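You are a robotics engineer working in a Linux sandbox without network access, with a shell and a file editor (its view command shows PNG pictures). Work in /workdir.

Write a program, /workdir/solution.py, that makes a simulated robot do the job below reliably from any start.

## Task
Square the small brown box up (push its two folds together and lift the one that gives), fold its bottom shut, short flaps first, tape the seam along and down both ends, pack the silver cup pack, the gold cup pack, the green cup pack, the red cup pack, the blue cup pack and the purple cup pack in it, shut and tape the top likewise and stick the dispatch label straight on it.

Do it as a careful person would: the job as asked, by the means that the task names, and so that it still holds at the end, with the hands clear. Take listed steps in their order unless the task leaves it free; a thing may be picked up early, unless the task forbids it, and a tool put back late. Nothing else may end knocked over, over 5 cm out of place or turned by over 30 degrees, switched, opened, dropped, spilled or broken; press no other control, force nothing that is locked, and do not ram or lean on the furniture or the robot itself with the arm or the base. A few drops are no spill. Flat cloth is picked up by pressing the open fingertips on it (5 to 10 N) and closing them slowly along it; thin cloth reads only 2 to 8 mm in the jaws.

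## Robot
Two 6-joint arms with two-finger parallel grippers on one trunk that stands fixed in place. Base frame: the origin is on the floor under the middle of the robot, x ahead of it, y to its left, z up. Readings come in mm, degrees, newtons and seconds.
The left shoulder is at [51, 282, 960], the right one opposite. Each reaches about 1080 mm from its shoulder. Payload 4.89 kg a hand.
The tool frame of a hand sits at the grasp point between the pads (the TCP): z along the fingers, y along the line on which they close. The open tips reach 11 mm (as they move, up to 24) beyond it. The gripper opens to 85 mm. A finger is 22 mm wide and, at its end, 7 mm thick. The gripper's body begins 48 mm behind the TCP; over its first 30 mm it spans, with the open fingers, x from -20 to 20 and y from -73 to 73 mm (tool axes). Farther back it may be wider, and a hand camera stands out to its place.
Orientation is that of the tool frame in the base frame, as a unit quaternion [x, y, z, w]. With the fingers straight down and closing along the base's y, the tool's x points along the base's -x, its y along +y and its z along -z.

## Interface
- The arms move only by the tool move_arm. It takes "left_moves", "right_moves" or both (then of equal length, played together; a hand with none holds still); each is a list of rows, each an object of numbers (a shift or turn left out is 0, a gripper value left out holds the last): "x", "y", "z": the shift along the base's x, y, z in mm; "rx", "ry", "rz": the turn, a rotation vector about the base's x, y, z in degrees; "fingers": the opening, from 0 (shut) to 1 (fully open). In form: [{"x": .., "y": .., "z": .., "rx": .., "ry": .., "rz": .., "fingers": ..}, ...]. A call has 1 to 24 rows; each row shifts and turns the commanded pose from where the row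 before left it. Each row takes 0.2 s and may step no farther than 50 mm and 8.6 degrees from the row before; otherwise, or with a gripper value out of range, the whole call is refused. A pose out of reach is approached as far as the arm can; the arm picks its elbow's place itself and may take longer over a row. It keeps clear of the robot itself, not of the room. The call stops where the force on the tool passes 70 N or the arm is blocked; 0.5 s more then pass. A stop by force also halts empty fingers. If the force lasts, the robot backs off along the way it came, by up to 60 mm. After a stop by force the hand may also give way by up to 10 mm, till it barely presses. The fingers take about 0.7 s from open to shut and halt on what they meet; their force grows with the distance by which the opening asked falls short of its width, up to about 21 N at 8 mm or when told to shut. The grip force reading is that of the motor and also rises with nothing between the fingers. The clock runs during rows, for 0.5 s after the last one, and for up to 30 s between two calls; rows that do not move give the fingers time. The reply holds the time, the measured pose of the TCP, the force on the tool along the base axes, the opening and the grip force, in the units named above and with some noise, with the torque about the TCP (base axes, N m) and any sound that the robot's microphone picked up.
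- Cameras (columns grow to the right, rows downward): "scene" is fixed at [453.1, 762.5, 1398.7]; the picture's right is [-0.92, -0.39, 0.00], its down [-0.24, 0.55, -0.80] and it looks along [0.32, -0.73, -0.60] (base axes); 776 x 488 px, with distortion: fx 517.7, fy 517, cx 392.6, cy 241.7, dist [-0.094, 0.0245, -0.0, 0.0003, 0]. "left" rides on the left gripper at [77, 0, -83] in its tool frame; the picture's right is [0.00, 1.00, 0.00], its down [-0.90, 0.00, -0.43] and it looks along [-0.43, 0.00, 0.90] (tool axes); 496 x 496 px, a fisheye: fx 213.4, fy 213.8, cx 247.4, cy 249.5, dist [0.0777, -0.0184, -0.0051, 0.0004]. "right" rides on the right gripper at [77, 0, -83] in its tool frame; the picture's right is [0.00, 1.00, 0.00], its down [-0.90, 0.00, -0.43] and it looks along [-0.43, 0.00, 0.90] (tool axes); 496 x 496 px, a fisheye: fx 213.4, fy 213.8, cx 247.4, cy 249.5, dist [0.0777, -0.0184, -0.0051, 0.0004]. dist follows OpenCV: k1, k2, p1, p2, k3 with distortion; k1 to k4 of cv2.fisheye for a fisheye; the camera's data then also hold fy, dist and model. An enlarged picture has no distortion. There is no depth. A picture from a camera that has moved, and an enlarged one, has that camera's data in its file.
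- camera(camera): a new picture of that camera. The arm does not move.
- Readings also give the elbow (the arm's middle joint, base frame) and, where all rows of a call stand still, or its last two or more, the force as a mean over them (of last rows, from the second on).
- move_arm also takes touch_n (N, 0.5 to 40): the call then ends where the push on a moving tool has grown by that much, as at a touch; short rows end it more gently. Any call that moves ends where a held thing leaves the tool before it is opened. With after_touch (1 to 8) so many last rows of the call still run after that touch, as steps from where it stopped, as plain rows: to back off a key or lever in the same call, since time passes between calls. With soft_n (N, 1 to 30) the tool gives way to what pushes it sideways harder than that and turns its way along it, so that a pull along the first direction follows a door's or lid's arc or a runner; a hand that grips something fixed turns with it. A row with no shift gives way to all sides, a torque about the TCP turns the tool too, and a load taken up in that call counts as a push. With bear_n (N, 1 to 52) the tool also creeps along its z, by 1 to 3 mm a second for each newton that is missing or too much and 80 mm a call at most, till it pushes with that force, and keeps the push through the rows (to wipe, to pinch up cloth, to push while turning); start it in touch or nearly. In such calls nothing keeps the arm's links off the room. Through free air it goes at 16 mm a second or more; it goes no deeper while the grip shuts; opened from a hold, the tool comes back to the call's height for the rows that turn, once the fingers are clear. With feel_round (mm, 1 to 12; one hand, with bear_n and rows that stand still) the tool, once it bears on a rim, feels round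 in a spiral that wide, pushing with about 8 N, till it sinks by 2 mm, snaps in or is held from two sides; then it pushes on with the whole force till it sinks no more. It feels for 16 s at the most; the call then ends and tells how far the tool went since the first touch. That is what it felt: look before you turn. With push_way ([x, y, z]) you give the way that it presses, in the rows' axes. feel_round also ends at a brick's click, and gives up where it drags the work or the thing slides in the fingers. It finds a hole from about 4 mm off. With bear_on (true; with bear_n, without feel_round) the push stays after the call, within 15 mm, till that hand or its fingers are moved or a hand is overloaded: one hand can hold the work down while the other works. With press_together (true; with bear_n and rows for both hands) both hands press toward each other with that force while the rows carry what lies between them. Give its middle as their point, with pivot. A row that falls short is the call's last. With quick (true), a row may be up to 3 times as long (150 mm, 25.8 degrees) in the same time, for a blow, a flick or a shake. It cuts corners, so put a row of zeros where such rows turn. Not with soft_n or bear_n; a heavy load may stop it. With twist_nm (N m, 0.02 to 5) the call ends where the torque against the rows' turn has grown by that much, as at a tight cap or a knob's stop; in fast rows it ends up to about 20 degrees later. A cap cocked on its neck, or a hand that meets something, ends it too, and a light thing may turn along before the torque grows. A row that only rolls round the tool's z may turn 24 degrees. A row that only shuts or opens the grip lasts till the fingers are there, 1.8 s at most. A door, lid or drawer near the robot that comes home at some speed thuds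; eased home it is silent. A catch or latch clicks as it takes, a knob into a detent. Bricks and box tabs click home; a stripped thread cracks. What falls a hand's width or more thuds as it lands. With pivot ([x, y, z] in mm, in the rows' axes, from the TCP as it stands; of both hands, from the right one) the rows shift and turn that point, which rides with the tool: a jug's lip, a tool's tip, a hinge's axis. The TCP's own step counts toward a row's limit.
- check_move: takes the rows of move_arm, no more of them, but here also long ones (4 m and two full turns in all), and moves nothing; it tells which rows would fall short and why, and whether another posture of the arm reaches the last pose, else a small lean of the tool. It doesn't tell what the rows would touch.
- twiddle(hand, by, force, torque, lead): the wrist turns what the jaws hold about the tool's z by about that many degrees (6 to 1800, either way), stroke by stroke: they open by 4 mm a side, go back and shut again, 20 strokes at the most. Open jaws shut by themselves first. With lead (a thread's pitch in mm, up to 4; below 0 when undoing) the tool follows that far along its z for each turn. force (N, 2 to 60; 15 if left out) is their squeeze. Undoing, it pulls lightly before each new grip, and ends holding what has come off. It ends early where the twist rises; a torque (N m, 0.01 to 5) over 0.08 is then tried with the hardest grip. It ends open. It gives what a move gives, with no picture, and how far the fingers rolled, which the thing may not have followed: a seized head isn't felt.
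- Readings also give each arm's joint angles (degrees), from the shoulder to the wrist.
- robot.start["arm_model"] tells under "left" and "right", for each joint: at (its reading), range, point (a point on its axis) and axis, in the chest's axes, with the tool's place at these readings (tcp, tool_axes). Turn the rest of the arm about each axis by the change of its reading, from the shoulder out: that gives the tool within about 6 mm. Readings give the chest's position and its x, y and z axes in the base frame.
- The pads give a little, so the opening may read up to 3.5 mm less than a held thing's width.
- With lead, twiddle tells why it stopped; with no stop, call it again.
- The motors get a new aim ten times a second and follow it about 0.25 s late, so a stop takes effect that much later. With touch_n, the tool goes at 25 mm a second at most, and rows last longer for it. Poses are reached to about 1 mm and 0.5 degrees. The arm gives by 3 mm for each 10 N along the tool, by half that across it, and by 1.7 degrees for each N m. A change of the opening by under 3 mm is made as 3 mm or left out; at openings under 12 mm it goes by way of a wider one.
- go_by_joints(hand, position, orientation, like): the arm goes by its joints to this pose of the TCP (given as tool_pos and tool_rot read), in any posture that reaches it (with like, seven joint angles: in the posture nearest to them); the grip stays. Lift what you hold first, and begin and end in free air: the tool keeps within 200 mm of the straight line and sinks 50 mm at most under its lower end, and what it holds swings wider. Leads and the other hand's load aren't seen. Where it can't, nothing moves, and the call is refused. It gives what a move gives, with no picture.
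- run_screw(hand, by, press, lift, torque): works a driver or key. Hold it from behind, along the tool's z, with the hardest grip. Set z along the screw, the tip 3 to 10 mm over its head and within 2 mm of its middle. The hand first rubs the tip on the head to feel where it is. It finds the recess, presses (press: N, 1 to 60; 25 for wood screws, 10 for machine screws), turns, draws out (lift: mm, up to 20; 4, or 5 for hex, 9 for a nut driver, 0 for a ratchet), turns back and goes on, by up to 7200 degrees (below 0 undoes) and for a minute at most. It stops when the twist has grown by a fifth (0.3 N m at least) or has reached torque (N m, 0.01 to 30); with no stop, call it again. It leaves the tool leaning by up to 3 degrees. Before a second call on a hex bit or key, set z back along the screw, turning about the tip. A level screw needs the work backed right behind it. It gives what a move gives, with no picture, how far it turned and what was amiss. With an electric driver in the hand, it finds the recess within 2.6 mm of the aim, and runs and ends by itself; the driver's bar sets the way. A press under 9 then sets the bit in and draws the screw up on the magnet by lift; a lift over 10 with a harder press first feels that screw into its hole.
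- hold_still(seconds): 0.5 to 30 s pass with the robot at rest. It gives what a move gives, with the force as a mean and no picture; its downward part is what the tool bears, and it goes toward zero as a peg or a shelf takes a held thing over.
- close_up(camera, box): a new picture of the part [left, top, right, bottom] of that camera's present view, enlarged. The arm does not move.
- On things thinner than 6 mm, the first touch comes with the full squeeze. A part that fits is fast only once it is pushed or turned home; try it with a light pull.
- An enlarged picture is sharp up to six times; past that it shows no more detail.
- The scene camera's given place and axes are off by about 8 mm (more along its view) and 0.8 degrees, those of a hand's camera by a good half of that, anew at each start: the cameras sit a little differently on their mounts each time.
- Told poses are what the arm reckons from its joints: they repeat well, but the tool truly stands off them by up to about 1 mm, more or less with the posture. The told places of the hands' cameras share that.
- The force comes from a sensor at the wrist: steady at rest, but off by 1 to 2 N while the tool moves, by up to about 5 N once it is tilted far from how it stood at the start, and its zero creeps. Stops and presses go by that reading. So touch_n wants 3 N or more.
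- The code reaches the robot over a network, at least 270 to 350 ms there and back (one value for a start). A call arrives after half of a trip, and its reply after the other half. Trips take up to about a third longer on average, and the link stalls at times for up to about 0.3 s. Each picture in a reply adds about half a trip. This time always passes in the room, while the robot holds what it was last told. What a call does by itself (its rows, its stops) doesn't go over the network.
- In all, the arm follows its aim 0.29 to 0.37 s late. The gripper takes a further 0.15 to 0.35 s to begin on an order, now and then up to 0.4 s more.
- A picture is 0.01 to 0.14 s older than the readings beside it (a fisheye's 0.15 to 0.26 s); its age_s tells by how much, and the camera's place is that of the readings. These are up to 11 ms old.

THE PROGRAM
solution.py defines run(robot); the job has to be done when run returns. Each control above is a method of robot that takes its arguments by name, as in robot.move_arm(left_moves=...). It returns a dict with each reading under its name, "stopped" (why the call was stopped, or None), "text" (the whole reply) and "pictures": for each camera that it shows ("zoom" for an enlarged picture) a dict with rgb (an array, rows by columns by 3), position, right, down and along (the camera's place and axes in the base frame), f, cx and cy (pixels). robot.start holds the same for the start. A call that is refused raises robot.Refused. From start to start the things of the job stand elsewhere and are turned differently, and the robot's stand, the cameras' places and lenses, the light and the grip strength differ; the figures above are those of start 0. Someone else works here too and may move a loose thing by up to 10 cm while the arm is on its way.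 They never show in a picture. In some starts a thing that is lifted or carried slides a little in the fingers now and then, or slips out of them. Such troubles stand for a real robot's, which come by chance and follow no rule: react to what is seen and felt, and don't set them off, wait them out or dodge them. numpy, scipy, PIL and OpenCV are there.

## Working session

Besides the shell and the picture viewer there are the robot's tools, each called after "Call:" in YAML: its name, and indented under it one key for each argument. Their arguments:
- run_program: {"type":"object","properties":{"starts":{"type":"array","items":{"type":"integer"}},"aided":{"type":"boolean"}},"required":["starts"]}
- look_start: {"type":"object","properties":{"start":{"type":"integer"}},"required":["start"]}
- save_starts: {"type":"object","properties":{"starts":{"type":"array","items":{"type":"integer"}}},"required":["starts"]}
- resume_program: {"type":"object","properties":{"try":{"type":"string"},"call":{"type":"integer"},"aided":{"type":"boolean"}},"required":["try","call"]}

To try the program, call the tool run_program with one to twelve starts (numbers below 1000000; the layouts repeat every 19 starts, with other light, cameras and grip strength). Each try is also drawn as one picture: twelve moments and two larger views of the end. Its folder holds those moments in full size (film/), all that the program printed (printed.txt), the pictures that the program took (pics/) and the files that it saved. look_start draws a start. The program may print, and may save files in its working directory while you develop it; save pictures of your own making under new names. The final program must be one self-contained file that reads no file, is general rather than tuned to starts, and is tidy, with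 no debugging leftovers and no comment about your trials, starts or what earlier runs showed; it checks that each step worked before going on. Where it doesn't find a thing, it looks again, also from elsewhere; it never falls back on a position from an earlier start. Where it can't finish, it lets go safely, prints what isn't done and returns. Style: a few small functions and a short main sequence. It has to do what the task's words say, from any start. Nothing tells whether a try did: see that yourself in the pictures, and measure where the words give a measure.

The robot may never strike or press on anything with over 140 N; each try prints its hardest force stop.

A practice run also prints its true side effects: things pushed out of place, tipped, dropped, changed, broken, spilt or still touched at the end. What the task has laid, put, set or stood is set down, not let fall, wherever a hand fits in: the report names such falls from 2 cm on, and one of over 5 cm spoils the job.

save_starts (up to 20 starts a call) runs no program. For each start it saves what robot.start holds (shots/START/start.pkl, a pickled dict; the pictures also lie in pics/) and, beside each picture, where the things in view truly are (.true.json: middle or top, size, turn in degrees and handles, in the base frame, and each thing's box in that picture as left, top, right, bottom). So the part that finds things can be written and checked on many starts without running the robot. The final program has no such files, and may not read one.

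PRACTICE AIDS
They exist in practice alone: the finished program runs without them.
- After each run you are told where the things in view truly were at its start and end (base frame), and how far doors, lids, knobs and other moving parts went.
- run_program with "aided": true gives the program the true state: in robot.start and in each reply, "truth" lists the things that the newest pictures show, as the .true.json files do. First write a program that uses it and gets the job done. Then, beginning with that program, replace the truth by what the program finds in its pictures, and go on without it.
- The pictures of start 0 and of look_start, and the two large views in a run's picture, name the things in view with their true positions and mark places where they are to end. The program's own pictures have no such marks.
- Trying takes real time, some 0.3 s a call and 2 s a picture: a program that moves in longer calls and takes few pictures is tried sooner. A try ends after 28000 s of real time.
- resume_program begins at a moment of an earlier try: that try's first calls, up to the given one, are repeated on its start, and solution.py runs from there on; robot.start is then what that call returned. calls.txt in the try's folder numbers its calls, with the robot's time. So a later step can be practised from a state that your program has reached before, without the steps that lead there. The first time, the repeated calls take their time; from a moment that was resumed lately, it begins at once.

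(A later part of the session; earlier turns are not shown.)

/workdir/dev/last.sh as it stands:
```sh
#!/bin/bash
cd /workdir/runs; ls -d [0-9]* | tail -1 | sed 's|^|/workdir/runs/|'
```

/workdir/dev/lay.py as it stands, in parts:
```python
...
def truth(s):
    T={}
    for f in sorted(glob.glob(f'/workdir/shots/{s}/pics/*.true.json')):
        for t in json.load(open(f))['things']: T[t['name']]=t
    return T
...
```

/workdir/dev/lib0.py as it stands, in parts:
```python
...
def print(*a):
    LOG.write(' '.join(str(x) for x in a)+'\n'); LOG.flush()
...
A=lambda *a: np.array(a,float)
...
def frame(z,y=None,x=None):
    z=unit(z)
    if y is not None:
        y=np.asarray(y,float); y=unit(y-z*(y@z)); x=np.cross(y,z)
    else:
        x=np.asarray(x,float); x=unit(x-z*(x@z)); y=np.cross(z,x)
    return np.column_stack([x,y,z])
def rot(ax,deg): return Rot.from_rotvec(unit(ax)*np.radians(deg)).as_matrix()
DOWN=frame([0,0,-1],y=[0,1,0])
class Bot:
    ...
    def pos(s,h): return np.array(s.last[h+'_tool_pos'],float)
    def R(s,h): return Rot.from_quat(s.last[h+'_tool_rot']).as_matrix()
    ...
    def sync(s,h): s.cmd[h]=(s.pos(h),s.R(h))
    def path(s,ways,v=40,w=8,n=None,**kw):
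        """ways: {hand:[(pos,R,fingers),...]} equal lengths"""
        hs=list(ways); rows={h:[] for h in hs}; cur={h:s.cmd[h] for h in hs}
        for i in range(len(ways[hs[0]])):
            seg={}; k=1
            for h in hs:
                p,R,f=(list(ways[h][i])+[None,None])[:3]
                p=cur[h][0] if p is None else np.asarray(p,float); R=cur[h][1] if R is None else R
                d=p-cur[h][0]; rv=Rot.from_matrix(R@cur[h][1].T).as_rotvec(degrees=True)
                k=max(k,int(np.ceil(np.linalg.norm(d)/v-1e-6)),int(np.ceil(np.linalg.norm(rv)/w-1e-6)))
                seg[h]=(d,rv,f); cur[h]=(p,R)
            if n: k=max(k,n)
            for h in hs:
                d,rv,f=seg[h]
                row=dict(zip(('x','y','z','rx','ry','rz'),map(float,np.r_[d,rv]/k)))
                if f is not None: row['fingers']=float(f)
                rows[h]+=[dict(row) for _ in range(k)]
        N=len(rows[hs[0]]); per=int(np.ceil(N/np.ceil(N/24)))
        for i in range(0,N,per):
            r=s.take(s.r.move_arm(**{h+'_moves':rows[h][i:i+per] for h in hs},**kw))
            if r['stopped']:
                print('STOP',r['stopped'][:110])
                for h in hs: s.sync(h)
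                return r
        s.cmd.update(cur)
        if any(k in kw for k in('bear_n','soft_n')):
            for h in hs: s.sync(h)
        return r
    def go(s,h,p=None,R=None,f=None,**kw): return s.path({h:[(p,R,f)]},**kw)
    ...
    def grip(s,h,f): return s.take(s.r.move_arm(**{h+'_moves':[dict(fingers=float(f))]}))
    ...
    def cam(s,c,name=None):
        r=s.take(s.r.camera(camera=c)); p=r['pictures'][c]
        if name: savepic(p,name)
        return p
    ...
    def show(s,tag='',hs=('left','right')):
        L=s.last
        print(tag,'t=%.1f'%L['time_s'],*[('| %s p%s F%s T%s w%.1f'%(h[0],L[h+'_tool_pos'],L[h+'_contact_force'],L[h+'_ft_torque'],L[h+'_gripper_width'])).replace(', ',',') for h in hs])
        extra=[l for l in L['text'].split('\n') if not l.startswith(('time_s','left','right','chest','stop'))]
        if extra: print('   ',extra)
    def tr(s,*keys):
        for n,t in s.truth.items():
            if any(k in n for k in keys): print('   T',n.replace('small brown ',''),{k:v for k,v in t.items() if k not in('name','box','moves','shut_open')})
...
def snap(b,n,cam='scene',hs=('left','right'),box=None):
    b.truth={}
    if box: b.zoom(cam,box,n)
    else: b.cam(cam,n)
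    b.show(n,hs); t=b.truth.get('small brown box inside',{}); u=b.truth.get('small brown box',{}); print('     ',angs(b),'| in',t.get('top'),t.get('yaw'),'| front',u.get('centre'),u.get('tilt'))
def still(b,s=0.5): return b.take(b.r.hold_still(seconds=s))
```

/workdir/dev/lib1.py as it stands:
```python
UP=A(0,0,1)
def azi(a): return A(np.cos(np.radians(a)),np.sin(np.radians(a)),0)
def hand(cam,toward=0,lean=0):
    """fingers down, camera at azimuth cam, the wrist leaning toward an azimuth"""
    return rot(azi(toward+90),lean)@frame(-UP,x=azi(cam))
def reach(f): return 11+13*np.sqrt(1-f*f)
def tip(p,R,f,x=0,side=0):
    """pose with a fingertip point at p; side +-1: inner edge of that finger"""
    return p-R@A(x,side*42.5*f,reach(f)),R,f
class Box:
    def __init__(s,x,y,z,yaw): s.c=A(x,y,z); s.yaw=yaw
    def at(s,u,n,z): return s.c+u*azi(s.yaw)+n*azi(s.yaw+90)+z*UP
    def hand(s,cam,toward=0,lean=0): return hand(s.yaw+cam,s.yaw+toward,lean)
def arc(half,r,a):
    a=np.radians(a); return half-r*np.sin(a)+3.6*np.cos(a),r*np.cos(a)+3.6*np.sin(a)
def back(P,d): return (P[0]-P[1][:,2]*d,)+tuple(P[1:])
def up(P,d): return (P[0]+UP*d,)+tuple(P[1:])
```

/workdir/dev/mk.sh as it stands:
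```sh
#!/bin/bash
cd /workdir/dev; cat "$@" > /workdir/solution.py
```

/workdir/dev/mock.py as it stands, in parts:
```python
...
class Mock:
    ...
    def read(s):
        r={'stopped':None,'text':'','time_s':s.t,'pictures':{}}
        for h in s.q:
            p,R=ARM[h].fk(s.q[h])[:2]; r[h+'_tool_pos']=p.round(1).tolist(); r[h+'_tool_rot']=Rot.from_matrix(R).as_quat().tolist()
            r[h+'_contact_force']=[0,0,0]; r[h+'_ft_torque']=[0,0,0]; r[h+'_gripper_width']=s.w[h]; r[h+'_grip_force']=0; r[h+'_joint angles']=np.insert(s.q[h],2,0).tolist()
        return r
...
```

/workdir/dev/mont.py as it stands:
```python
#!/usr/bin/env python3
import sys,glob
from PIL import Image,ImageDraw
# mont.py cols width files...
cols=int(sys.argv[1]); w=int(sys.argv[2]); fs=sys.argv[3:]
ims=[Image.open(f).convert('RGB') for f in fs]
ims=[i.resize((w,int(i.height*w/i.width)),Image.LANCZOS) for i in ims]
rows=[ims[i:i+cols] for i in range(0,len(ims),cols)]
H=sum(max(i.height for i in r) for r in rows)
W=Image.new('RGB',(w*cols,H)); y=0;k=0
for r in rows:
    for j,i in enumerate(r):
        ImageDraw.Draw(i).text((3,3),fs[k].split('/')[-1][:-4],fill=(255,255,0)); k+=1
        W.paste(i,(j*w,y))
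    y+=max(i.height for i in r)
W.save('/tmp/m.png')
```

Call:
resume_program:
  try: "012_start20"
  call: 119
  aided: true

```text
start 20: the program ran to its end; ended at 261 s after 13 calls; force stops 0; side effects: none; picture: runs/013_start20/film.png
truly, at the start (base frame, mm): small brown box middle [765.0, 290.0, 742.0], turned -90.0 degrees; silver cup pack middle [615.0, -101.0, 774.0], turned -43.0 degrees; small brown box inside top [720.0, 290.0, 833.0], turned -90.0 degrees; gold cup pack middle [734.0, -74.0, 774.0], turned -174.0 degrees; green cup pack middle [830.0, -95.0, 774.0], turned -81.0 degrees; red cup pack middle [652.0, -217.0, 774.0], turned -124.0 degrees; blue cup pack middle [813.0, -228.0, 774.0], turned 87.0 degrees; purple cup pack middle [910.0, -250.0, 774.0], turned -121.0 degrees; dispatch label middle [940.0, -130.0, 815.0], turned -90.0 degrees; small brown box back bottom flap middle [669.0, 110.0, 752.0], turned to 0.0 degrees (shut 90.0, open 0.0); small brown box front bottom flap middle [669.0, 290.0, 742.0], turned to 0.0 degrees (shut 90.0, open 0.0); small brown box left bottom flap middle [673.0, 330.0, 749.0], turned to 0.0 degrees (shut 90.0, open 0.0); small brown box right bottom flap middle [673.0, 70.0, 745.0], turned to -0.0 degrees (shut 90.0, open 0.0); small brown box back wall middle [765.0, 110.0, 752.0], turned to 178.0 degrees (shut 90.0, open 0.0); label feeder middle [966.0, -130.0, 777.0], turned -90.0 degrees; small brown box left wall middle [765.0, 330.0, 749.0], turned to 2.0 degrees (shut 90.0, open 0.0)
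truly, at the end (base frame, mm): small brown box middle [675.0, 370.0, 881.0], turned 180.0 degrees; gold cup pack middle [726.0, -138.0, 774.0], turned -175.0 degrees; red cup pack middle [652.0, -217.0, 774.0], turned -124.0 degrees; dispatch label middle [940.0, -130.0, 815.0], turned -90.0 degrees; small brown box back bottom flap middle [668.0, 187.0, 978.0], turned to 0.9 degrees (shut 90.0, open 0.0); small brown box front bottom flap middle [675.0, 369.0, 978.0], turned to 1.0 degrees (shut 90.0, open 0.0); small brown box right bottom flap middle [576.0, 277.0, 956.0], turned to 52.9 degrees (shut 90.0, open 0.0); small brown box back wall middle [668.0, 186.0, 881.0], turned to 92.1 degrees (shut 90.0, open 0.0); small brown box left bottom flap middle [770.0, 279.0, 959.0], turned to 48.0 degrees (shut 90.0, open 0.0); small brown box right wall middle [540.0, 279.0, 881.0], turned to 87.9 degrees (shut 90.0, open 0.0); small brown box left wall middle [804.0, 277.0, 881.0], turned to 87.9 degrees (shut 90.0, open 0.0); small brown box back top flap middle [668.0, 187.0, 785.0], turned to 0.7 degrees (shut 90.0, open 0.0); small brown box front top flap middle [675.0, 369.0, 785.0], turned to 1.3 degrees (shut 90.0, open 0.0); small brown box right top flap middle [540.0, 279.0, 789.0], turned to 0.0 degrees (shut 90.0, open 0.0); red tape gun middle [789.0, 542.0, 769.0], turned -10.0 degrees
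truly, parts that move: small brown box back bottom flap turns from 90 (shut) to 0 (open) degrees: 0 at the start, 0 to 13.4 on the way, 0.9 at the end; small brown box front bottom flap turns from 90 (shut) to 0 (open) degrees: 0 at the start, -1.3 to 3.5 on the way, 1 at the end; small brown box left bottom flap turns from 90 (shut) to 0 (open) degrees: 0 at the start, 0 to 83.8 on the way, 48 at the end; small brown box right bottom flap turns from 90 (shut) to 0 (open) degrees: -0 at the start, -0 to 92 on the way, 52.9 at the end; small brown box back wall turns from 90 (shut) to 0 (open) degrees: 178 at the start, 90 to 178 on the way, 92.1 at the end; small brown box left wall turns from 90 (shut) to 0 (open) degrees: 2 at the start, 2 to 90 on the way, 87.9 at the end; small brown box right wall turns from 90 (shut) to 0 (open) degrees: 89.8 at the start, 87.9 to 90 on the way, 87.9 at the end; small brown box right top flap turns from 90 (shut) to 0 (open) degrees: -0 at the start, -0 to -0 on the way, 0 at the end
```

```bash
cd /workdir; R=$(dev/last.sh); cut -c1-200 $R/log.txt | sed 's/ T\[[^]]*\]//g'; dev/mont.py 4 330 $R/f5.png $R/f20.png $R/f45.png $R/f90.png
```

```text
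a t=248.6 | l p[660.7,413.7,1028.5] F[0.3,0.1,0.2] w51.1 | r p[653.6,155.2,1028.1] F[-1.6,-2.1,1.0] w51.1
      bbf=1.3 btf=0.8 bw=90.9 fbf=-0.6 ftf=1.4 lbf=48.3 ltf=-0.0 lw=89.1 rbf=53.4 rtf=0.0 rw=89.1 | in [658.0, 284.0, 926.0] 179.0 | front [660.0, 376.0, 881.0] 90
f5 t=252.5 | l p[660.4,390.3,1027.3] F[-0.1,13.1,1.1] w51.7 | r p[655.0,177.9,1026.8] F[-0.9,-14.3,2.9] w51.7
      bbf=3.4 btf=0.8 bw=90.2 fbf=3.2 ftf=1.2 lbf=48.3 ltf=-0.0 lw=89.8 rbf=53.4 rtf=0.0 rw=89.8 | in [658.0, 284.0, 926.0] 179.0 | front [660.0, 375.0, 881.0] 90
f10 t=256.4 | l p[660.5,389.9,1027.1] F[0.8,28.7,3.3] w53.6 | r p[655.9,179.0,1025.7] F[-4.2,-29.9,7.0] w52.4
      bbf=3.3 btf=0.5 bw=90.0 fbf=3.5 ftf=1.3 lbf=48.4 ltf=-0.0 lw=90.0 rbf=53.4 rtf=0.0 rw=90.0 | in [659.0, 284.0, 926.0] 179.0 | front [661.0, 376.0, 881.0] 90
STOP stopped in row 5 (right hand): the held thing left the tool; the commanded pose is now the measured one
r2 t=260.1 | l p[659.8,402.2,1085.6] F[0.5,-0.3,-0.2] w51.1 | r p[653.6,166.0,1083.8] F[-2.1,-1.8,0.8] w50.4
      bbf=0.9 btf=0.7 bw=92.1 fbf=1.0 ftf=1.3 lbf=48.0 ltf=-0.0 lw=87.9 rbf=52.9 rtf=0.0 rw=87.9 | in [675.0, 278.0, 926.0] 180.0 | front [675.0, 370.0, 881.0] 90Traceback (most recent call last):
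  File "/workdir/dev/mont.py", line 6, in <module>
    ims=[Image.open(f).convert('RGB') for f in fs]
         ~~~~~~~~~~^^^
    fp = builtins.open(filename, "rb")
FileNotFoundError: [Errno 2] No such file or directory: '/workdir/runs/013_start20/f20.png'
```

View /tmp/m.png

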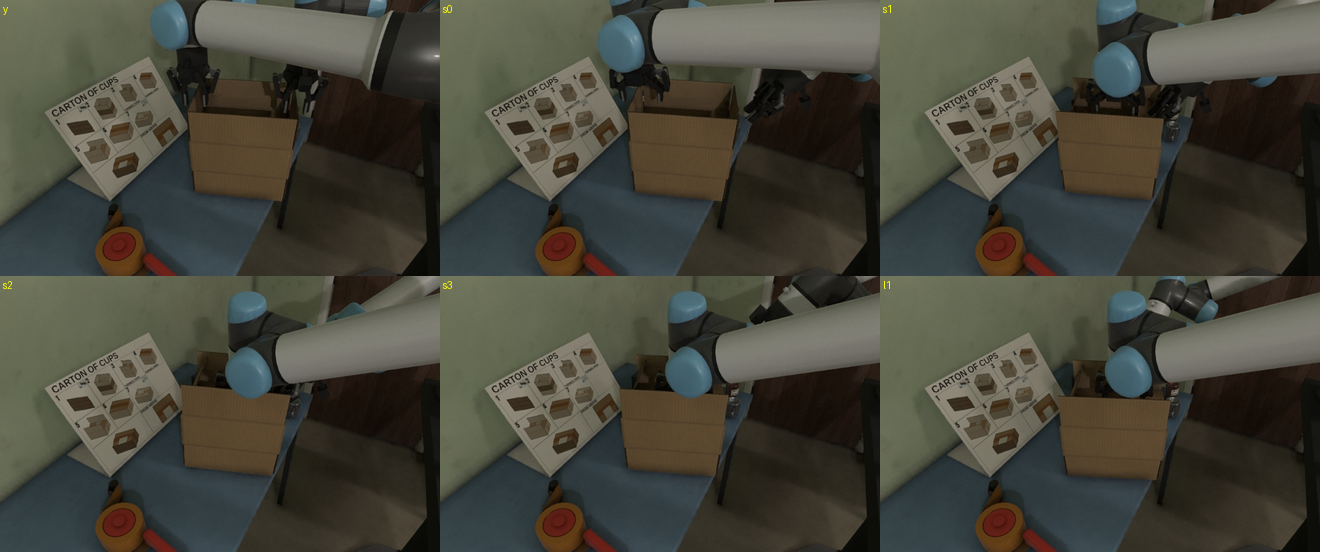

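```bash
cd /workdir/dev
cat >> lib1.py <<'E'
def touch(p,normal,R,f,side=0):
    """pose whose fingertip rests on the plane through p"""
    half=3.5 if side else 7+42.5*f
    c=p+normal*(11*abs(R[:,0]@normal)+half*abs(R[:,1]@normal))
    return c-R@A(0,side*(42.5*f+3.5),reach(f)),R,f
def flap(B,way,a,r,R,f,along=0,off=-2,side=0):
    """way: azimuth of the wall in the box's frame"""
    short=way in(0,180); o=azi(B.yaw+way); a=np.radians(a); nrm=o*np.cos(a)+UP*np.sin(a)
    p=B.c+o*(130 if short else 90)-UP*4*short+r*(UP*np.cos(a)-o*np.sin(a))+nrm*(3.6+off)+along*azi(B.yaw+(90 if short else 0))
    return touch(p,nrm,R,f,side)
spiral=lambda a:float(np.interp(a,[0,60,90,160],[78,56,52,45]))
E
python3 - <<'E'
s=open('lib0.py').read()
s=s.replace("""            if r['stopped']:
                print('STOP',r['stopped'][:110])
""","""            if r['stopped']:
                print('STOP',r['stopped'][:110])
                if 'left the tool' in r['stopped'] and not kw:
                    for h in hs: s.sync(h)
                    return s.path({h:ways[h][-1:] for h in hs},v,w)
""")
open('lib0.py','w').write(s)
E
cat > e11.py <<'E'
MOCK_START={'left':([824,195,1007],rot([0,0,1],-70)@DOWN),'right':([576,105,1007],rot([0,0,1],-70)@DOWN)}
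def run(robot):
    b=Bot(robot)
    def both(L,R,**k): return b.path({'left':L,'right':R},**k)
    B=Box(700,150,932,20)
    L=lambda a,o=-2:flap(B,0,a,spiral(a),B.hand(0,180,np.interp(a,[0,60],[10,3])),.4,off=o)
    Rt=lambda a,o=-2:flap(B,180,a,spiral(a),B.hand(180,180,np.interp(a,[100,150],[20,5])),.4,off=o)
    both([(B.at(131.8,0,125),),up(L(0,15),45),L(0,15)],[(B.at(-131.8,0,125),),up(Rt(0,15),45),Rt(0,15)]); still(b); snap(b,'s0')
    def sweep(As,v=8): both([L(a) for a in As],[Rt(a) for a in As],v=v)
    sweep(range(0,91,15)); still(b); snap(b,'s1')
    sweep([105,120,135,150,160]); still(b); snap(b,'s2')
    sweep([145,130,110,90,70],15); both([up(L(70),95)],[up(Rt(70),95)]); still(b); snap(b,'s3','left')
    L=lambda a,o=-2:flap(B,90,a,spiral(a),B.hand(90,90,20),.6,-20,off=o)
    Rt=lambda a,o=-2:flap(B,-90,a,spiral(a),B.hand(-90,-90,20),.6,-20,off=o)
    both([up(L(0,20),50),L(0,20)],[up(Rt(0,20),50),Rt(0,20)]); still(b); snap(b,'l0')
    sweep([0,15,30]); still(b); snap(b,'l1')
    sweep([45,60,75,90]); still(b); snap(b,'l2')
    both([up(L(90),90)],[up(Rt(90),90)],v=15); still(b); snap(b,'l3')
    b.go('left',A(650,420,1050),DOWN,1)
    RH=B.hand(-125,-125,35)
    def H(z): return touch(B.at(30,0,z+3.6),UP,RH,1)
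    b.path({'right':[H(90),H(60)]}); b.path({'right':[H(0)]},v=8); still(b); snap(b,'h1')
    b.path({'right':[H(-7)]},v=2); still(b); snap(b,'h2','left')
E
./mk.sh lib0.py lib1.py e11.py;  ./py mock.py | cut -c1-230
```

```text
1 l p[ 846  203 1029] q[   7   41   53  103   95 -153] step8 s5=1.00 r p[ 543   93 1028] q[ 38  21  89 129  96  17] step8 s5=0.99 clear 74 Rw3/fore
2 l p[772 176 953] q[   9   37   70  109   91 -151] step1 s5=1.00 r p[619 121 955] q[ 36  34  80 134  95  15] step1 s5=0.99 clear 52 Lw2/Rw3
3 l p[796 185 913] q[   8   41   68  112   91 -152] step1 s5=1.00 r p[601 114 913] q[ 35  39  73 117  91  15] step3 s5=1.00 clear 29 Lw2/Rw2
4 l p[775 177 975] q[   9   36   67  106   91 -151] step1 s5=1.00 r p[618 120 970] q[ 36  33  79 132  95  15] step8 s5=1.00 clear 28 Lw2/Rw2
5 l p[ 775  177 1070] q[   9   35   56   93   91 -151] step4 s5=1.00 r p[ 618  120 1065] q[ 36  29  71 120  95  15] step4 s5=1.00 clear 57 Lw2/Rw3
6 l p[ 636  266 1030] q[ -6   9 100 114  71 -75] step6 s5=0.94 r p[ 726   20 1030] q[ 18  41  52  92  70 -92] step9 s5=0.94 clear 67 Lw2/Rw3
7 l p[ 657  210 1014] q[  0  14  97 118  71 -69] step1 s5=0.94 r p[ 706   76 1014] q[ 22  43  51  95  70 -88] step1 s5=0.94 clear 71 Rw3/fore
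8 l p[666 186 957] q[  2  19 100 127  72 -67] step1 s5=0.95 r p[697 101 957] q[ 24  45  56 103  70 -86] step1 s5=0.94 clear 62 Lf1/Rf2
9 l p[ 666  186 1047] q[  2  15  92 114  72 -67] step2 s5=0.95 r p[ 697  101 1047] q[ 24  44  45  90  70 -86] step2 s5=0.94 clear 62 Lf2/Rf1
10 l p[ 650  420 1050] q[-13  12  90 102  90 -13] step5 s5=0.96 clear 71 Rw3/fore
11 r p[ 727  154 1011] q[ 25  43  63 130  64 -44] step9 s5=0.90 clear 70 Rw3/fore
12 r p[727 154 951] q[ 25  46  67 137  64 -44] step1 s5=0.90 clear 70 Rw3/fore
13 r p[727 154 944] q[ 25  46  67 137  64 -44] step0 s5=0.90 clear 70 Rw3/fore
```

Call:
resume_program:
  try: "011_start20"
  call: 69
  aided: true

```text
start 20: the program ran to its end; ended at 188 s after 33 calls; force stops 0; side effects: cups carton back bottom is still touched; cups carton front bottom is still touched; picture: runs/014_start20/film.png
truly, at the start (base frame, mm): small brown box middle [765.0, 290.0, 742.0], turned -90.0 degrees; silver cup pack middle [615.0, -101.0, 774.0], turned -43.0 degrees; small brown box inside top [720.0, 290.0, 833.0], turned -90.0 degrees; gold cup pack middle [734.0, -74.0, 774.0], turned -174.0 degrees; green cup pack middle [830.0, -95.0, 774.0], turned -81.0 degrees; red cup pack middle [652.0, -217.0, 774.0], turned -124.0 degrees; blue cup pack middle [813.0, -228.0, 774.0], turned 87.0 degrees; purple cup pack middle [910.0, -250.0, 774.0], turned -121.0 degrees; dispatch label middle [940.0, -130.0, 815.0], turned -90.0 degrees; small brown box back bottom flap middle [669.0, 110.0, 752.0], turned to 0.0 degrees (shut 90.0, open 0.0); small brown box front bottom flap middle [669.0, 290.0, 742.0], turned to 0.0 degrees (shut 90.0, open 0.0); small brown box left bottom flap middle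 [673.0, 330.0, 749.0], turned to 0.0 degrees (shut 90.0, open 0.0); small brown box right bottom flap middle [673.0, 70.0, 745.0], turned to -0.0 degrees (shut 90.0, open 0.0); small brown box back wall middle [765.0, 110.0, 752.0], turned to 178.0 degrees (shut 90.0, open 0.0); label feeder middle [966.0, -130.0, 777.0], turned -90.0 degrees; small brown box left wall middle [765.0, 330.0, 749.0], turned to 2.0 degrees (shut 90.0, open 0.0)
truly, at the end (base frame, mm): small brown box middle [668.0, 252.0, 881.0], turned -161.0 degrees; silver cup pack middle [615.0, -101.0, 774.0], turned -43.0 degrees; small brown box inside top [699.0, 166.0, 926.0], turned -161.0 degrees; red cup pack middle [652.0, -217.0, 774.0], turned -124.0 degrees; blue cup pack middle [813.0, -228.0, 774.0], turned 87.0 degrees; purple cup pack middle [910.0, -250.0, 774.0], turned -121.0 degrees; dispatch label middle [940.0, -130.0, 815.0], turned -90.0 degrees; small brown box back bottom flap middle [713.0, 116.0, 954.0], turned to 60.7 degrees (shut 90.0, open 0.0); small brown box front bottom flap middle [682.0, 212.0, 949.0], turned to 68.6 degrees (shut 90.0, open 0.0); small brown box left bottom flap middle [779.0, 194.0, 929.0], turned to 88.9 degrees (shut 90.0, open 0.0); small brown box back wall middle [727.0, 78.0, 881.0], turned to 91.0 degrees (shut 90.0, open 0.0); small brown box right bottom flap middle [616.0, 136.0, 929.0], turned to 88.7 degrees (shut 90.0, open 0.0); small brown box right wall middle [573.0, 121.0, 881.0], turned to 89.0 degrees (shut 90.0, open 0.0); small brown box back top flap middle [727.0, 78.0, 785.0], turned to 0.5 degrees (shut 90.0, open 0.0); small brown box left top flap middle [822.0, 209.0, 789.0], turned to 0.0 degrees (shut 90.0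, open 0.0); small brown box front top flap middle [670.0, 249.0, 785.0], turned to 4.4 degrees (shut 90.0, open 0.0)
truly, parts that move: small brown box back bottom flap turns from 90 (shut) to 0 (open) degrees: 0 at the start, 0 to 84.3 on the way, 60.7 at the end; small brown box front bottom flap turns from 90 (shut) to 0 (open) degrees: 0 at the start, -1.2 to 82.6 on the way, 68.6 at the end; small brown box left bottom flap turns from 90 (shut) to 0 (open) degrees: 0 at the start, 0 to 153.1 on the way, 88.9 at the end; small brown box right bottom flap turns from 90 (shut) to 0 (open) degrees: -0 at the start, -0 to 154.8 on the way, 88.7 at the end; small brown box back wall turns from 90 (shut) to 0 (open) degrees: 178 at the start, 90.2 to 178 on the way, 91 at the end; small brown box left wall turns from 90 (shut) to 0 (open) degrees: 2 at the start, 2 to 89.8 on the way, 89 at the end; small brown box right wall turns from 90 (shut) to 0 (open) degrees: 89.8 at the start, 89 to 89.8 on the way, 89 at the end; small brown box right top flap turns from 90 (shut) to 0 (open) degrees: -0 at the start, -0 to -0 on the way, -0 at the end
```

```bash
cd /workdir; R=$(dev/last.sh); cut -c1-200 $R/log.txt | sed 's/ T\[[^]]*\]//g'; tail -2 $R/calls.txt; dev/mont.py 4 330 $R/s2.png $R/s3.png $R/l3.png $R/h2.png
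```

```text
s0 t=136.8 | l p[846.8,203.8,1029.1] F[-0.3,-0.5,0.2] w34.0 | r p[543.2,92.7,1027.1] F[-1.0,-1.7,-0.4] w34.0
      bbf=0.0 btf=1.2 bw=90.2 fbf=-1.2 ftf=0.5 lbf=-0.0 ltf=0.0 lw=89.8 rbf=0.0 rtf=-0.0 rw=89.8 | in [701.0, 151.0, 926.0] -160.0 | front [669.0, 237.0, 881.0] 90
s1 t=143.9 | l p[771.8,176.1,954.9] F[-1.1,-0.7,3.1] w34.0 | r p[621.2,120.9,956.9] F[1.1,-0.1,5.0] w34.0
      bbf=0.0 btf=1.3 bw=90.3 fbf=-1.2 ftf=0.5 lbf=88.2 ltf=0.0 lw=89.7 rbf=87.9 rtf=-0.0 rw=89.7 | in [701.0, 151.0, 926.0] -160.0 | front [669.0, 237.0, 881.0] 90
s2 t=148.7 | l p[794.5,184.7,913.4] F[-4.1,-2.2,1.2] w34.0 | r p[603.5,114.6,914.4] F[1.7,0.6,3.8] w34.0
      bbf=0.0 btf=1.1 bw=90.4 fbf=-1.2 ftf=0.7 lbf=153.1 ltf=0.0 lw=89.6 rbf=154.8 rtf=-0.0 rw=89.6 | in [701.0, 151.0, 926.0] -160.0 | front [669.0, 237.0, 881.0] 90
s3 t=154.5 | l p[774.3,177.7,1071.0] F[-0.5,0.4,0.4] w34.0 | r p[618.9,120.0,1064.4] F[-1.5,-2.0,-0.6] w34.0
      bbf=0.0 bw=90.5 fbf=-1.2 lbf=86.9 lw=89.5 rbf=88.1 rw=89.5 | in [701.0, 151.0, 926.0] -160.0 | front [670.0, 237.0, 881.0] 90
l0 t=160.3 | l p[636.6,266.5,1030.7] F[0.2,0.2,0.2] w50.8 | r p[726.7,18.8,1030.3] F[-0.9,-1.3,1.8] w50.8
      bbf=0.0 btf=1.1 bw=90.5 fbf=-1.2 lbf=86.9 rbf=88.1 rw=89.5 | in [701.0, 151.0, 926.0] -160.0 | front [670.0, 237.0, 881.0] 90
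l1 t=165.1 | l p[656.8,211.2,1017.9] F[-0.8,3.5,5.0] w51.1 | r p[706.8,74.9,1017.3] F[0.6,-4.7,7.2] w51.1
      bbf=29.0 bw=90.5 fbf=28.9 lbf=86.9 lw=89.5 rbf=88.1 rw=89.5 | in [702.0, 150.0, 926.0] -160.0 | front [670.0, 236.0, 881.0] 90
l2 t=170.0 | l p[666.6,184.3,962.1] F[2.1,-2.5,7.8] w51.1 | r p[696.5,101.7,961.5] F[-2.3,2.4,9.0] w51.1
      bbf=84.3 bw=90.5 fbf=82.6 lbf=89.4 lw=89.5 rbf=89.5 rw=89.5 | in [702.0, 150.0, 926.0] -160.0 | front [670.0, 236.0, 881.0] 90
l3 t=174.2 | l p[665.8,185.9,1048.5] F[0.2,0.1,-0.3] w50.8 | r p[697.4,99.8,1047.4] F[-1.3,-1.1,1.4] w50.8
      bbf=45.6 bw=90.6 fbf=44.5 lbf=87.6 lw=89.4 rbf=88.1 rw=89.4 | in [702.0, 150.0, 926.0] -160.0 | front [670.0, 236.0, 881.0] 90
h1 t=183.8 | l p[649.1,419.6,1052.1] F[0.2,0.0,-0.2] w84.8 | r p[727.1,152.7,971.3] F[-5.6,-4.0,35.2] w86.8
      bbf=60.6 bw=91.0 fbf=68.4 lbf=88.9 lw=89.0 rbf=88.6 rw=89.0 | in [699.0, 166.0, 926.0] -161.0 | front [668.0, 252.0, 881.0] 90
h2 t=187.6 | l p[648.9,419.6,1052.3] F[0.1,-0.5,-0.4] w84.8 | r p[727.1,152.6,971.1] F[-4.7,-4.5,46.7] w86.8
      bbf=60.7 btf=0.5 bw=91.0 fbf=68.6 lbf=88.9 ltf=0.0 lw=89.0 rbf=88.7 rw=89.0 | in [699.0, 166.0, 926.0] -161.0 | front [668.0, 252.0, 881.0] 90
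101 187.6 s hold_still
102 187.9 s camera
```

View /tmp/m.png

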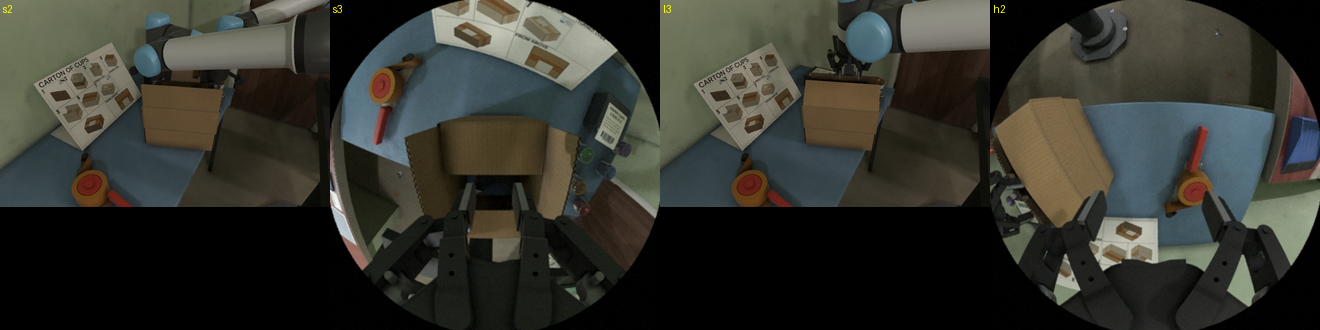

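```bash
cd /workdir/dev
grep -n "" ../runs/014_start20/calls.txt | sed -n '86,93p'
cat >> lib1.py <<'E'
class Gun:
    """in-hand model: tool pose in the gun frame"""
    def __init__(s,gx=50,t=60,gz=3):
        t=np.radians(t); s.p=A(gx,0,gz); s.R=frame([np.cos(t),0,-np.sin(t)],x=[-1,0,0])
    def tool(s,O,G): return O+G@s.p,G@s.R
    def roller(s,B,u,z,beta,n=0):
        b=np.radians(beta); ex=-(azi(B.yaw)*np.cos(b)+UP*np.sin(b)); G=frame(azi(B.yaw+90),x=ex)
        return s.tool(B.at(u,n,z)-G@A(237,-34,0),G)
E
cat > e12.py <<'E'
MOCK_START={'left':([666,186,957],hand(110,110,20)),'right':([697,101,957],hand(-70,-70,20))}
def run(robot):
    b=Bot(robot)
    def both(L,R,**k): return b.path({'left':L,'right':R},**k)
    B=Box(702,150,932,20)
    L=lambda a,o=-2:flap(B,90,a,spiral(a),B.hand(90,90,20),.6,-20,off=o)
    Rt=lambda a,o=-2:flap(B,-90,a,spiral(a),B.hand(-90,-90,20),.6,-20,off=o)
    both([L(90,-11)],[Rt(90,-11)],v=4); still(b); snap(b,'l2')
    both([up(L(90),90)],[up(Rt(90),90)],v=15); still(b); snap(b,'l3')
    g=Gun(); G0=rot(UP,-10); O=A(694,541,769); P=g.tool(O,G0)
    b.path({'left':[(A(650,420,1050),DOWN,1),up(P,110)]})
    RH=B.hand(-135,-135,35)
    def H(z): return tip(B.at(30,0,z+3.6),RH,1,x=11)
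    b.path({'right':[H(90),H(62)]}); b.path({'right':[H(-12)]},v=8,touch_n=22); still(b); snap(b,'h1')
    b.path({'left':[up(P,30)]}); b.path({'left':[P]},v=10); still(b); b.show('open',['left']); b.cam('left','g0')
    b.grip('left',0); still(b); b.show('grip',['left']); b.cam('left','g1')
    b.path({'left':[up(P,12)]},v=4); still(b); b.show('lift',['left']); b.cam('left','g2'); b.tr('gun')
    def pitched(a): G=rot(UP,-10)@rot([0,1,0],a)@rot([1,0,0],-a*.6); return g.tool(O+A(0,0,15+270*np.sin(np.radians(a))),G)
    b.path({'left':[pitched(a) for a in(15,30,45)]},v=25,w=5); still(b); b.show('pitch',['left']); b.cam('left','g3'); b.tr('gun')
    W=g.roller(B,-190,-55,110,260); b.path({'left':[W]},v=25,w=5); still(b); b.show('hang',['left']); b.cam('left','g4'); b.tr('gun')
    b.path({'left':[g.roller(B,-175,-55,110)]},v=25,w=5); still(b); snap(b,'g5'); b.cam('left','g6'); b.cam('right','g7'); b.tr('gun')
E
./mk.sh lib0.py lib1.py e12.py;  ./py mock.py | cut -c1-230
```

```text
86:86 163.8 s move_arm
87:87 165.1 s hold_still
88:88 165.4 s camera
89:89 168.7 s move_arm
90:90 170.0 s hold_still
91:91 170.3 s camera
92:92 172.9 s move_arm
93:93 174.2 s hold_still
1 l p[668 186 948] q[  2  20 100 128  72 -67] step0 s5=0.95 r p[699 101 948] q[ 24  46  56 103  70 -86] step0 s5=0.94 clear 62 Lf1/Rf2
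2 l p[ 668  186 1047] q[  2  15  91 114  72 -67] step2 s5=0.95 r p[ 699  101 1047] q[ 24  44  44  90  70 -86] step2 s5=0.94 clear 62 Lf2/Rf1
3 l p[743 532 882] q[-27  29 108 161  73 -33] step10 s5=0.95 clear 71 Rw3/fore
4 r p[ 731  163 1013] q[ 27  43  63 135  69 -33] step9 s5=0.92 clear 71 Rw3/fore
5 r p[731 163 939] q[ 27  47  68 143  69 -33] step1 s5=0.93 clear 71 Rw3/fore
6 l p[743 532 802] q[-27  37 109 172  73 -33] step5 s5=0.95 clear 71 Rw3/fore
7 l p[743 532 772] q[-27  41 109 175  73 -33] step1 s5=0.95 clear 53 Lcam/table
8 l p[743 532 772] q[-27  41 109 175  73 -33] step0 s5=0.95 clear 53 Lcam/table
9 l p[743 532 784] q[-27  40 109 174  73 -33] step0 s5=0.95 clear 57 Lcam/table
10 l p[731 536 941] q[-26  40  63  80  78 -21] step9 s5=0.96 clear 71 Rw3/fore
11 l p[ 343  299 1041] q[-67 -52 141  42  44  11] step13 s5=0.65 clear 44 Lpalm/upper
12 l p[ 446   60 1041] q[  9  -1 143 192  47 128] step24 s5=0.47 clear 64 Lpalm/upper
```

```bash
cd /workdir/dev; sed -i 's/W=g.roller(B,-190,-55,110,260); b.path({.left.:\[W\]}/W=g.roller(B,-80,-40,100,240); b.path({"left":[W]}/; s/\[g.roller(B,-175,-55,110)\]/[g.roller(B,-175,-40,105,130),g.roller(B,-175,-55,110)]/' e12.py; ./mk.sh lib0.py lib1.py e12.py;  ./py mock.py | cut -c1-230 | tail -3
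```

```text
10 l p[731 536 941] q[-26  40  63  80  78 -21] step9 s5=0.96 clear 71 Rw3/fore
11 l p[ 482  328 1070] q[-39 -20 129  87  32  52] step6 s5=0.53 clear 65 Lw3/fore
12 l p[ 446   60 1041] q[  9  -1 143 192  47 128] step17 s5=0.49 clear 64 Lw3/fore
```

Call:
resume_program:
  try: "014_start20"
  call: 89
  aided: true

```text
start 20: the program ran to its end; ended at 222 s after 33 calls; force stops 0; side effects: cups carton back bottom is still touched; cups carton front bottom is still touched; cups tape gun is still touched; picture: runs/015_start20/film.png
truly, at the start (base frame, mm): small brown box middle [765.0, 290.0, 742.0], turned -90.0 degrees; silver cup pack middle [615.0, -101.0, 774.0], turned -43.0 degrees; small brown box inside top [720.0, 290.0, 833.0], turned -90.0 degrees; gold cup pack middle [734.0, -74.0, 774.0], turned -174.0 degrees; green cup pack middle [830.0, -95.0, 774.0], turned -81.0 degrees; red cup pack middle [652.0, -217.0, 774.0], turned -124.0 degrees; blue cup pack middle [813.0, -228.0, 774.0], turned 87.0 degrees; purple cup pack middle [910.0, -250.0, 774.0], turned -121.0 degrees; dispatch label middle [940.0, -130.0, 815.0], turned -90.0 degrees; small brown box back bottom flap middle [669.0, 110.0, 752.0], turned to 0.0 degrees (shut 90.0, open 0.0); small brown box front bottom flap middle [669.0, 290.0, 742.0], turned to 0.0 degrees (shut 90.0, open 0.0); small brown box left bottom flap middle [673.0, 330.0, 749.0], turned to 0.0 degrees (shut 90.0, open 0.0); small brown box right bottom flap middle [673.0, 70.0, 745.0], turned to -0.0 degrees (shut 90.0, open 0.0); small brown box back wall middle [765.0, 110.0, 752.0], turned to 178.0 degrees (shut 90.0, open 0.0); label feeder middle [966.0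, -130.0, 777.0], turned -90.0 degrees; small brown box left wall middle [765.0, 330.0, 749.0], turned to 2.0 degrees (shut 90.0, open 0.0)
truly, at the end (base frame, mm): small brown box middle [671.0, 236.0, 881.0], turned -160.0 degrees; silver cup pack middle [615.0, -101.0, 774.0], turned -43.0 degrees; small brown box inside top [703.0, 150.0, 926.0], turned -160.0 degrees; green cup pack middle [830.0, -95.0, 774.0], turned -81.0 degrees; red cup pack middle [652.0, -217.0, 774.0], turned -124.0 degrees; blue cup pack middle [813.0, -228.0, 774.0], turned 87.0 degrees; purple cup pack middle [910.0, -250.0, 774.0], turned -121.0 degrees; dispatch label middle [940.0, -130.0, 815.0], turned -90.0 degrees; small brown box front bottom flap middle [687.0, 193.0, 932.0], turned to 90.3 degrees (shut 90.0, open 0.0); small brown box left bottom flap middle [782.0, 180.0, 928.0], turned to 90.0 degrees (shut 90.0, open 0.0); small brown box back bottom flap middle [717.0, 106.0, 932.0], turned to 90.3 degrees (shut 90.0, open 0.0); red tape gun middle [445.0, 54.0, 994.0], turned 17.0 degrees; small brown box left wall middle [825.0, 195.0, 881.0], turned to 89.2 degrees (shut 90.0, open 0.0); small brown box back wall middle [732.0, 63.0, 881.0], turned to 90.8 degrees (shut 90.0, open 0.0); small brown box right bottom flap middle [621.0, 119.0, 928.0], turned to 90.0 degrees (shut 90.0, open 0.0); small brown box right wall middle [578.0, 104.0, 881.0], turned to 89.2 degrees (shut 90.0, open 0.0)
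truly, parts that move: small brown box back bottom flap turns from 90 (shut) to 0 (open) degrees: 0 at the start, 0 to 90.3 on the way, 90.3 at the end; small brown box front bottom flap turns from 90 (shut) to 0 (open) degrees: 0 at the start, -1.2 to 90.3 on the way, 90.3 at the end; small brown box left bottom flap turns from 90 (shut) to 0 (open) degrees: 0 at the start, 0 to 153.1 on the way, 90 at the end; small brown box right bottom flap turns from 90 (shut) to 0 (open) degrees: -0 at the start, -0 to 154.8 on the way, 90 at the end; small brown box back wall turns from 90 (shut) to 0 (open) degrees: 178 at the start, 90.2 to 178 on the way, 90.8 at the end; small brown box left wall turns from 90 (shut) to 0 (open) degrees: 2 at the start, 2 to 89.8 on the way, 89.2 at the end; small brown box right wall turns from 90 (shut) to 0 (open) degrees: 89.8 at the start, 89.2 to 89.8 on the way, 89.2 at the end; small brown box right top flap turns from 90 (shut) to 0 (open) degrees: -0 at the start, -0 to -0 on the way, -0 at the end
```

```bash
cd /workdir; R=$(dev/last.sh); cut -c1-230 $R/log.txt; tail -5 $R/calls.txt; dev/mont.py 4 330 $R/h1.png $R/g0.png $R/g1.png $R/g3.png $R/g4.png $R/g5.png $R/g6.png $R/g7.png
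```

```text
l2 t=171.8 | l p[667.6,184.4,955.2] F[-1.8,-7.9,22.1] T[-0.23,0.31,0.07] w52.7 | r p[697.6,101.9,956.1] F[-6.6,4.5,24.8] T[0.08,0.07,-0.1] w52.4
      bbf=90.3 btf=1.4 bw=90.5 fbf=90.3 ftf=0.3 lbf=90.0 ltf=0.0 lw=89.5 rbf=90.0 rtf=-0.0 rw=89.5 | in [702.0, 150.0, 926.0] -160.0 | front [670.0, 236.0, 881.0] 90
STOP stopped in row 3 (left hand): the held thing left the tool; the commanded pose is now the measured one
l3 t=177.2 | l p[667.0,185.8,1047.6] F[0.2,0.0,-0.4] T[-0.03,0.01,-0.01] w50.8 | r p[698.6,100.1,1047.5] F[-2.2,-1.2,0.9] T[0.14,-0.29,-0.1] w50.8
      bbf=50.3 btf=1.6 bw=90.6 fbf=50.2 ftf=0.2 lbf=87.9 lw=89.4 rbf=88.1 rw=89.4 | in [702.0, 149.0, 926.0] -160.0 | front [671.0, 236.0, 881.0] 90
h1 t=189.6 | l p[741.6,532.0,882.8] F[-0.7,-0.3,0.2] T[0.02,-0.1,0.03] w84.8 | r p[730.7,163.4,947.5] F[-2.2,-3.1,14.8] T[0.15,-0.3,0.19] w86.8
      bbf=90.3 bw=90.7 fbf=90.3 lbf=90.0 ltf=0.0 lw=89.3 rbf=90.0 rw=89.3 | in [703.0, 150.0, 926.0] -160.0 | front [671.0, 236.0, 881.0] 90
open t=194.5 | l p[742.5,531.9,772.8] F[-0.6,-0.8,0.6] T[0.11,-0.05,0.07] w84.8
grip t=198.4 | l p[742.0,531.7,772.6] F[-1.0,0.2,0.2] T[-0.09,-0.12,0.14] w22.0
lift t=202.1 | l p[741.6,531.6,784.0] F[-0.6,-0.2,-4.4] T[-0.02,0.19,0.03] w22.0
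   T red tape gun {'centre': [789.0, 541.0, 781.0], 'size': [307.0, 125.0, 58.0], 'yaw': -10.0, 'tilt': 0, 'foot_top_z': [751.0, 810.0], 'handles': [[694.0, 539.0, 781.0]]}
pitch t=207.6 | l p[729.9,535.3,942.1] F[1.7,-0.5,-4.4] T[-0.01,0.4,-0.1] w22.0
   T red tape gun {'centre': [755.0, 544.0, 903.0], 'size': [307.0, 125.0, 58.0], 'yaw': -10.0, 'tilt': 52, 'foot_top_z': [755.0, 1051.0], 'handles': [[694.0, 539.0, 975.0]]}
hang t=214.5 | l p[480.0,327.8,1069.6] F[1.8,-0.5,-3.7] T[0.08,0.1,-0.14] w22.0
   T red tape gun {'centre': [473.0, 320.0, 1023.0], 'size': [307.0, 125.0, 58.0], 'yaw': 13.0, 'tilt': 91, 'foot_top_z': [861.0, 1185.0], 'handles': [[473.0, 322.0, 1118.0]]}
g5 t=220.2 | l p[444.9,58.9,1041.2] F[1.6,-0.6,-3.1] T[0.16,0.19,-0.09] w22.0 | r p[731.1,163.3,947.5] F[-2.4,-3.4,15.0] T[0.18,-0.27,0.11] w86.8
      bbf=90.3 bw=90.8 fbf=90.3 lbf=90.0 ltf=0.0 lw=89.2 rbf=90.0 rw=89.2 | in [703.0, 150.0, 926.0] -160.0 | front [671.0, 236.0, 881.0] 90
   T red tape gun {'centre': [445.0, 54.0, 994.0], 'size': [307.0, 125.0, 58.0], 'yaw': 17.0, 'tilt': 91, 'foot_top_z': [828.0, 1160.0], 'handles': [[430.0, 50.0, 1088.0]]}
118 218.8 s move_arm
119 220.2 s hold_still
120 220.5 s camera
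121 221.2 s camera
122 221.9 s camera
```

View /tmp/m.png

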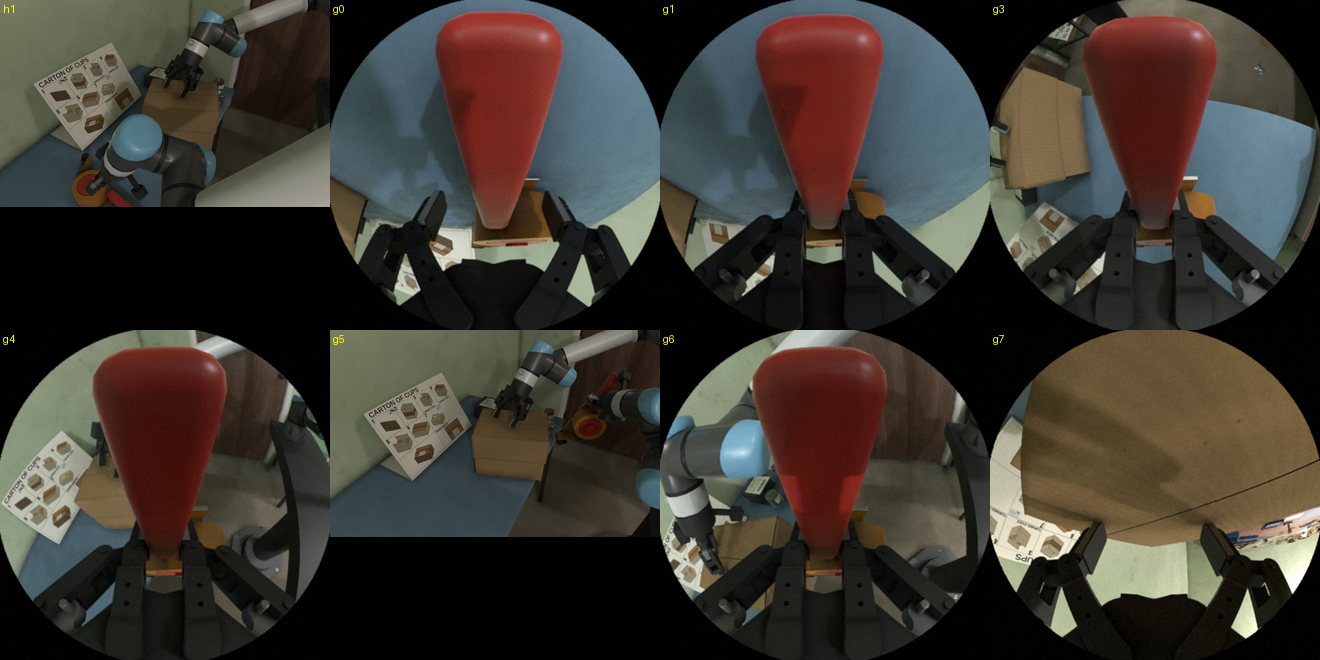

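```bash
cd /workdir/dev
cat > e13.py <<'E'
MOCK_START={'left':Gun().roller(Box(703,150,932,20),-175,-55,110),'right':([731,163,947],hand(-115,-115,35))}
def run(robot):
    b=Bot(robot); B=Box(703,150,932,20); g=Gun()
    b.cmd['right']=(b.pos('right')-UP*8,b.R('right'))
    def go(n,*W,v=6,box=[330,190,630,380]):
        b.path({'left':[g.roller(B,*w) for w in W]},v=v,w=4); still(b); snap(b,n,hs=['left'],box=box)
        for k,t in b.truth.items():
            if 'tape' in k: print('      ',k,{a:t[a] for a in t if a not in('name','box','size')})
    go('t0',(-150,-55,110))
    go('t1',(-139,-55,110),v=3)
    go('t2',(-139,-10,110))
    go('t3',(-139,2,110),(-136,6,110),(-130,8,110),(-105,7,105),v=4)
    RH=B.hand(-125,-125,35)
    b.path({'right':[up(b.cmd['right'],35)]},v=10); still(b); snap(b,'t4',box=[330,190,630,380]); b.cam('right','r4')
    b.path({'right':[tip(B.at(-20,-58,25),RH,0,x=11)]},n=5); b.path({'right':[tip(B.at(-20,-58,-12),RH,0,x=11)]},v=6,touch_n=18)
    go('t5',(0,7,85),v=12)
    go('t6',(120,7,60),v=12)
    go('t7',(130,8,58),(136,6,56),(139,2,55),(139,-10,55),v=4)
    go('t8',(139,-55,55))
    go('t9',(139,-55,70))
    go('t10',(142,-55,80))
    go('t11',(146,-55,90))
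    go('t12',(185,-55,85))
E
./mk.sh lib0.py lib1.py e13.py;  ./py mock.py | cut -c1-230
```

```text
1 l p[ 471   69 1041] q[  6   1 140 190  46 126] step0 s5=0.71 clear 58 Lf2/Rw2
2 l p[ 481   72 1041] q[  6   2 139 189  45 125] step0 s5=0.71 clear 55 Lf2/Rw2
3 l p[ 481   72 1086] q[  6  -5 136 180  45 125] step1 s5=0.71 clear 48 Lf2/Rw2
4 l p[ 527   89 1111] q[  2  -3 128 167  41 123] step1 s5=0.65 clear 42 Lf2/Rw2
5 r p[731 163 982] q[ 27  44  66 139  69 -33] step1 s5=0.93 clear 42 Lf2/Rw2
6 r p[703  84 991] q[ 20  35  78 135  62 -49] step3 s5=0.88 clear 60 Lf2/Rw2
7 r p[703  84 954] q[ 20  37  80 140  62 -49] step1 s5=0.88 clear 66 Lw3/fore
8 l p[ 685  147 1128] q[ -6  13 100 132  32 117] step3 s5=0.52 clear 65 Lw3/fore
9 l p[ 875  216 1118] q[-11  45  47  78  26 109] step5 s5=0.45 clear 64 Lw3/fore
10 l p[ 907  227 1095] q[-11  54  33  67  26 107] step2 s5=0.44 clear 64 Lw3/fore
11 l p[ 907  227 1050] q[-11  54  39  74  26 107] step1 s5=0.44 clear 64 Lw3/fore
12 l p[ 863  211 1064] q[-10  41  64 102  28 110] step4 s5=0.44 clear 64 Lw3/fore
13 l p[ 834  201 1067] q[-10  35  75 119  30 111] step3 s5=0.47 clear 65 Lw3/fore
14 l p[ 807  191 1064] q[ -9  31  86 135  32 112] step3 s5=0.50 clear 65 Lw3/fore
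15 l p[ 859  210 1066] q[-10  37  72 122  31 110] step1 s5=0.51 clear 65 Lw3/fore
```

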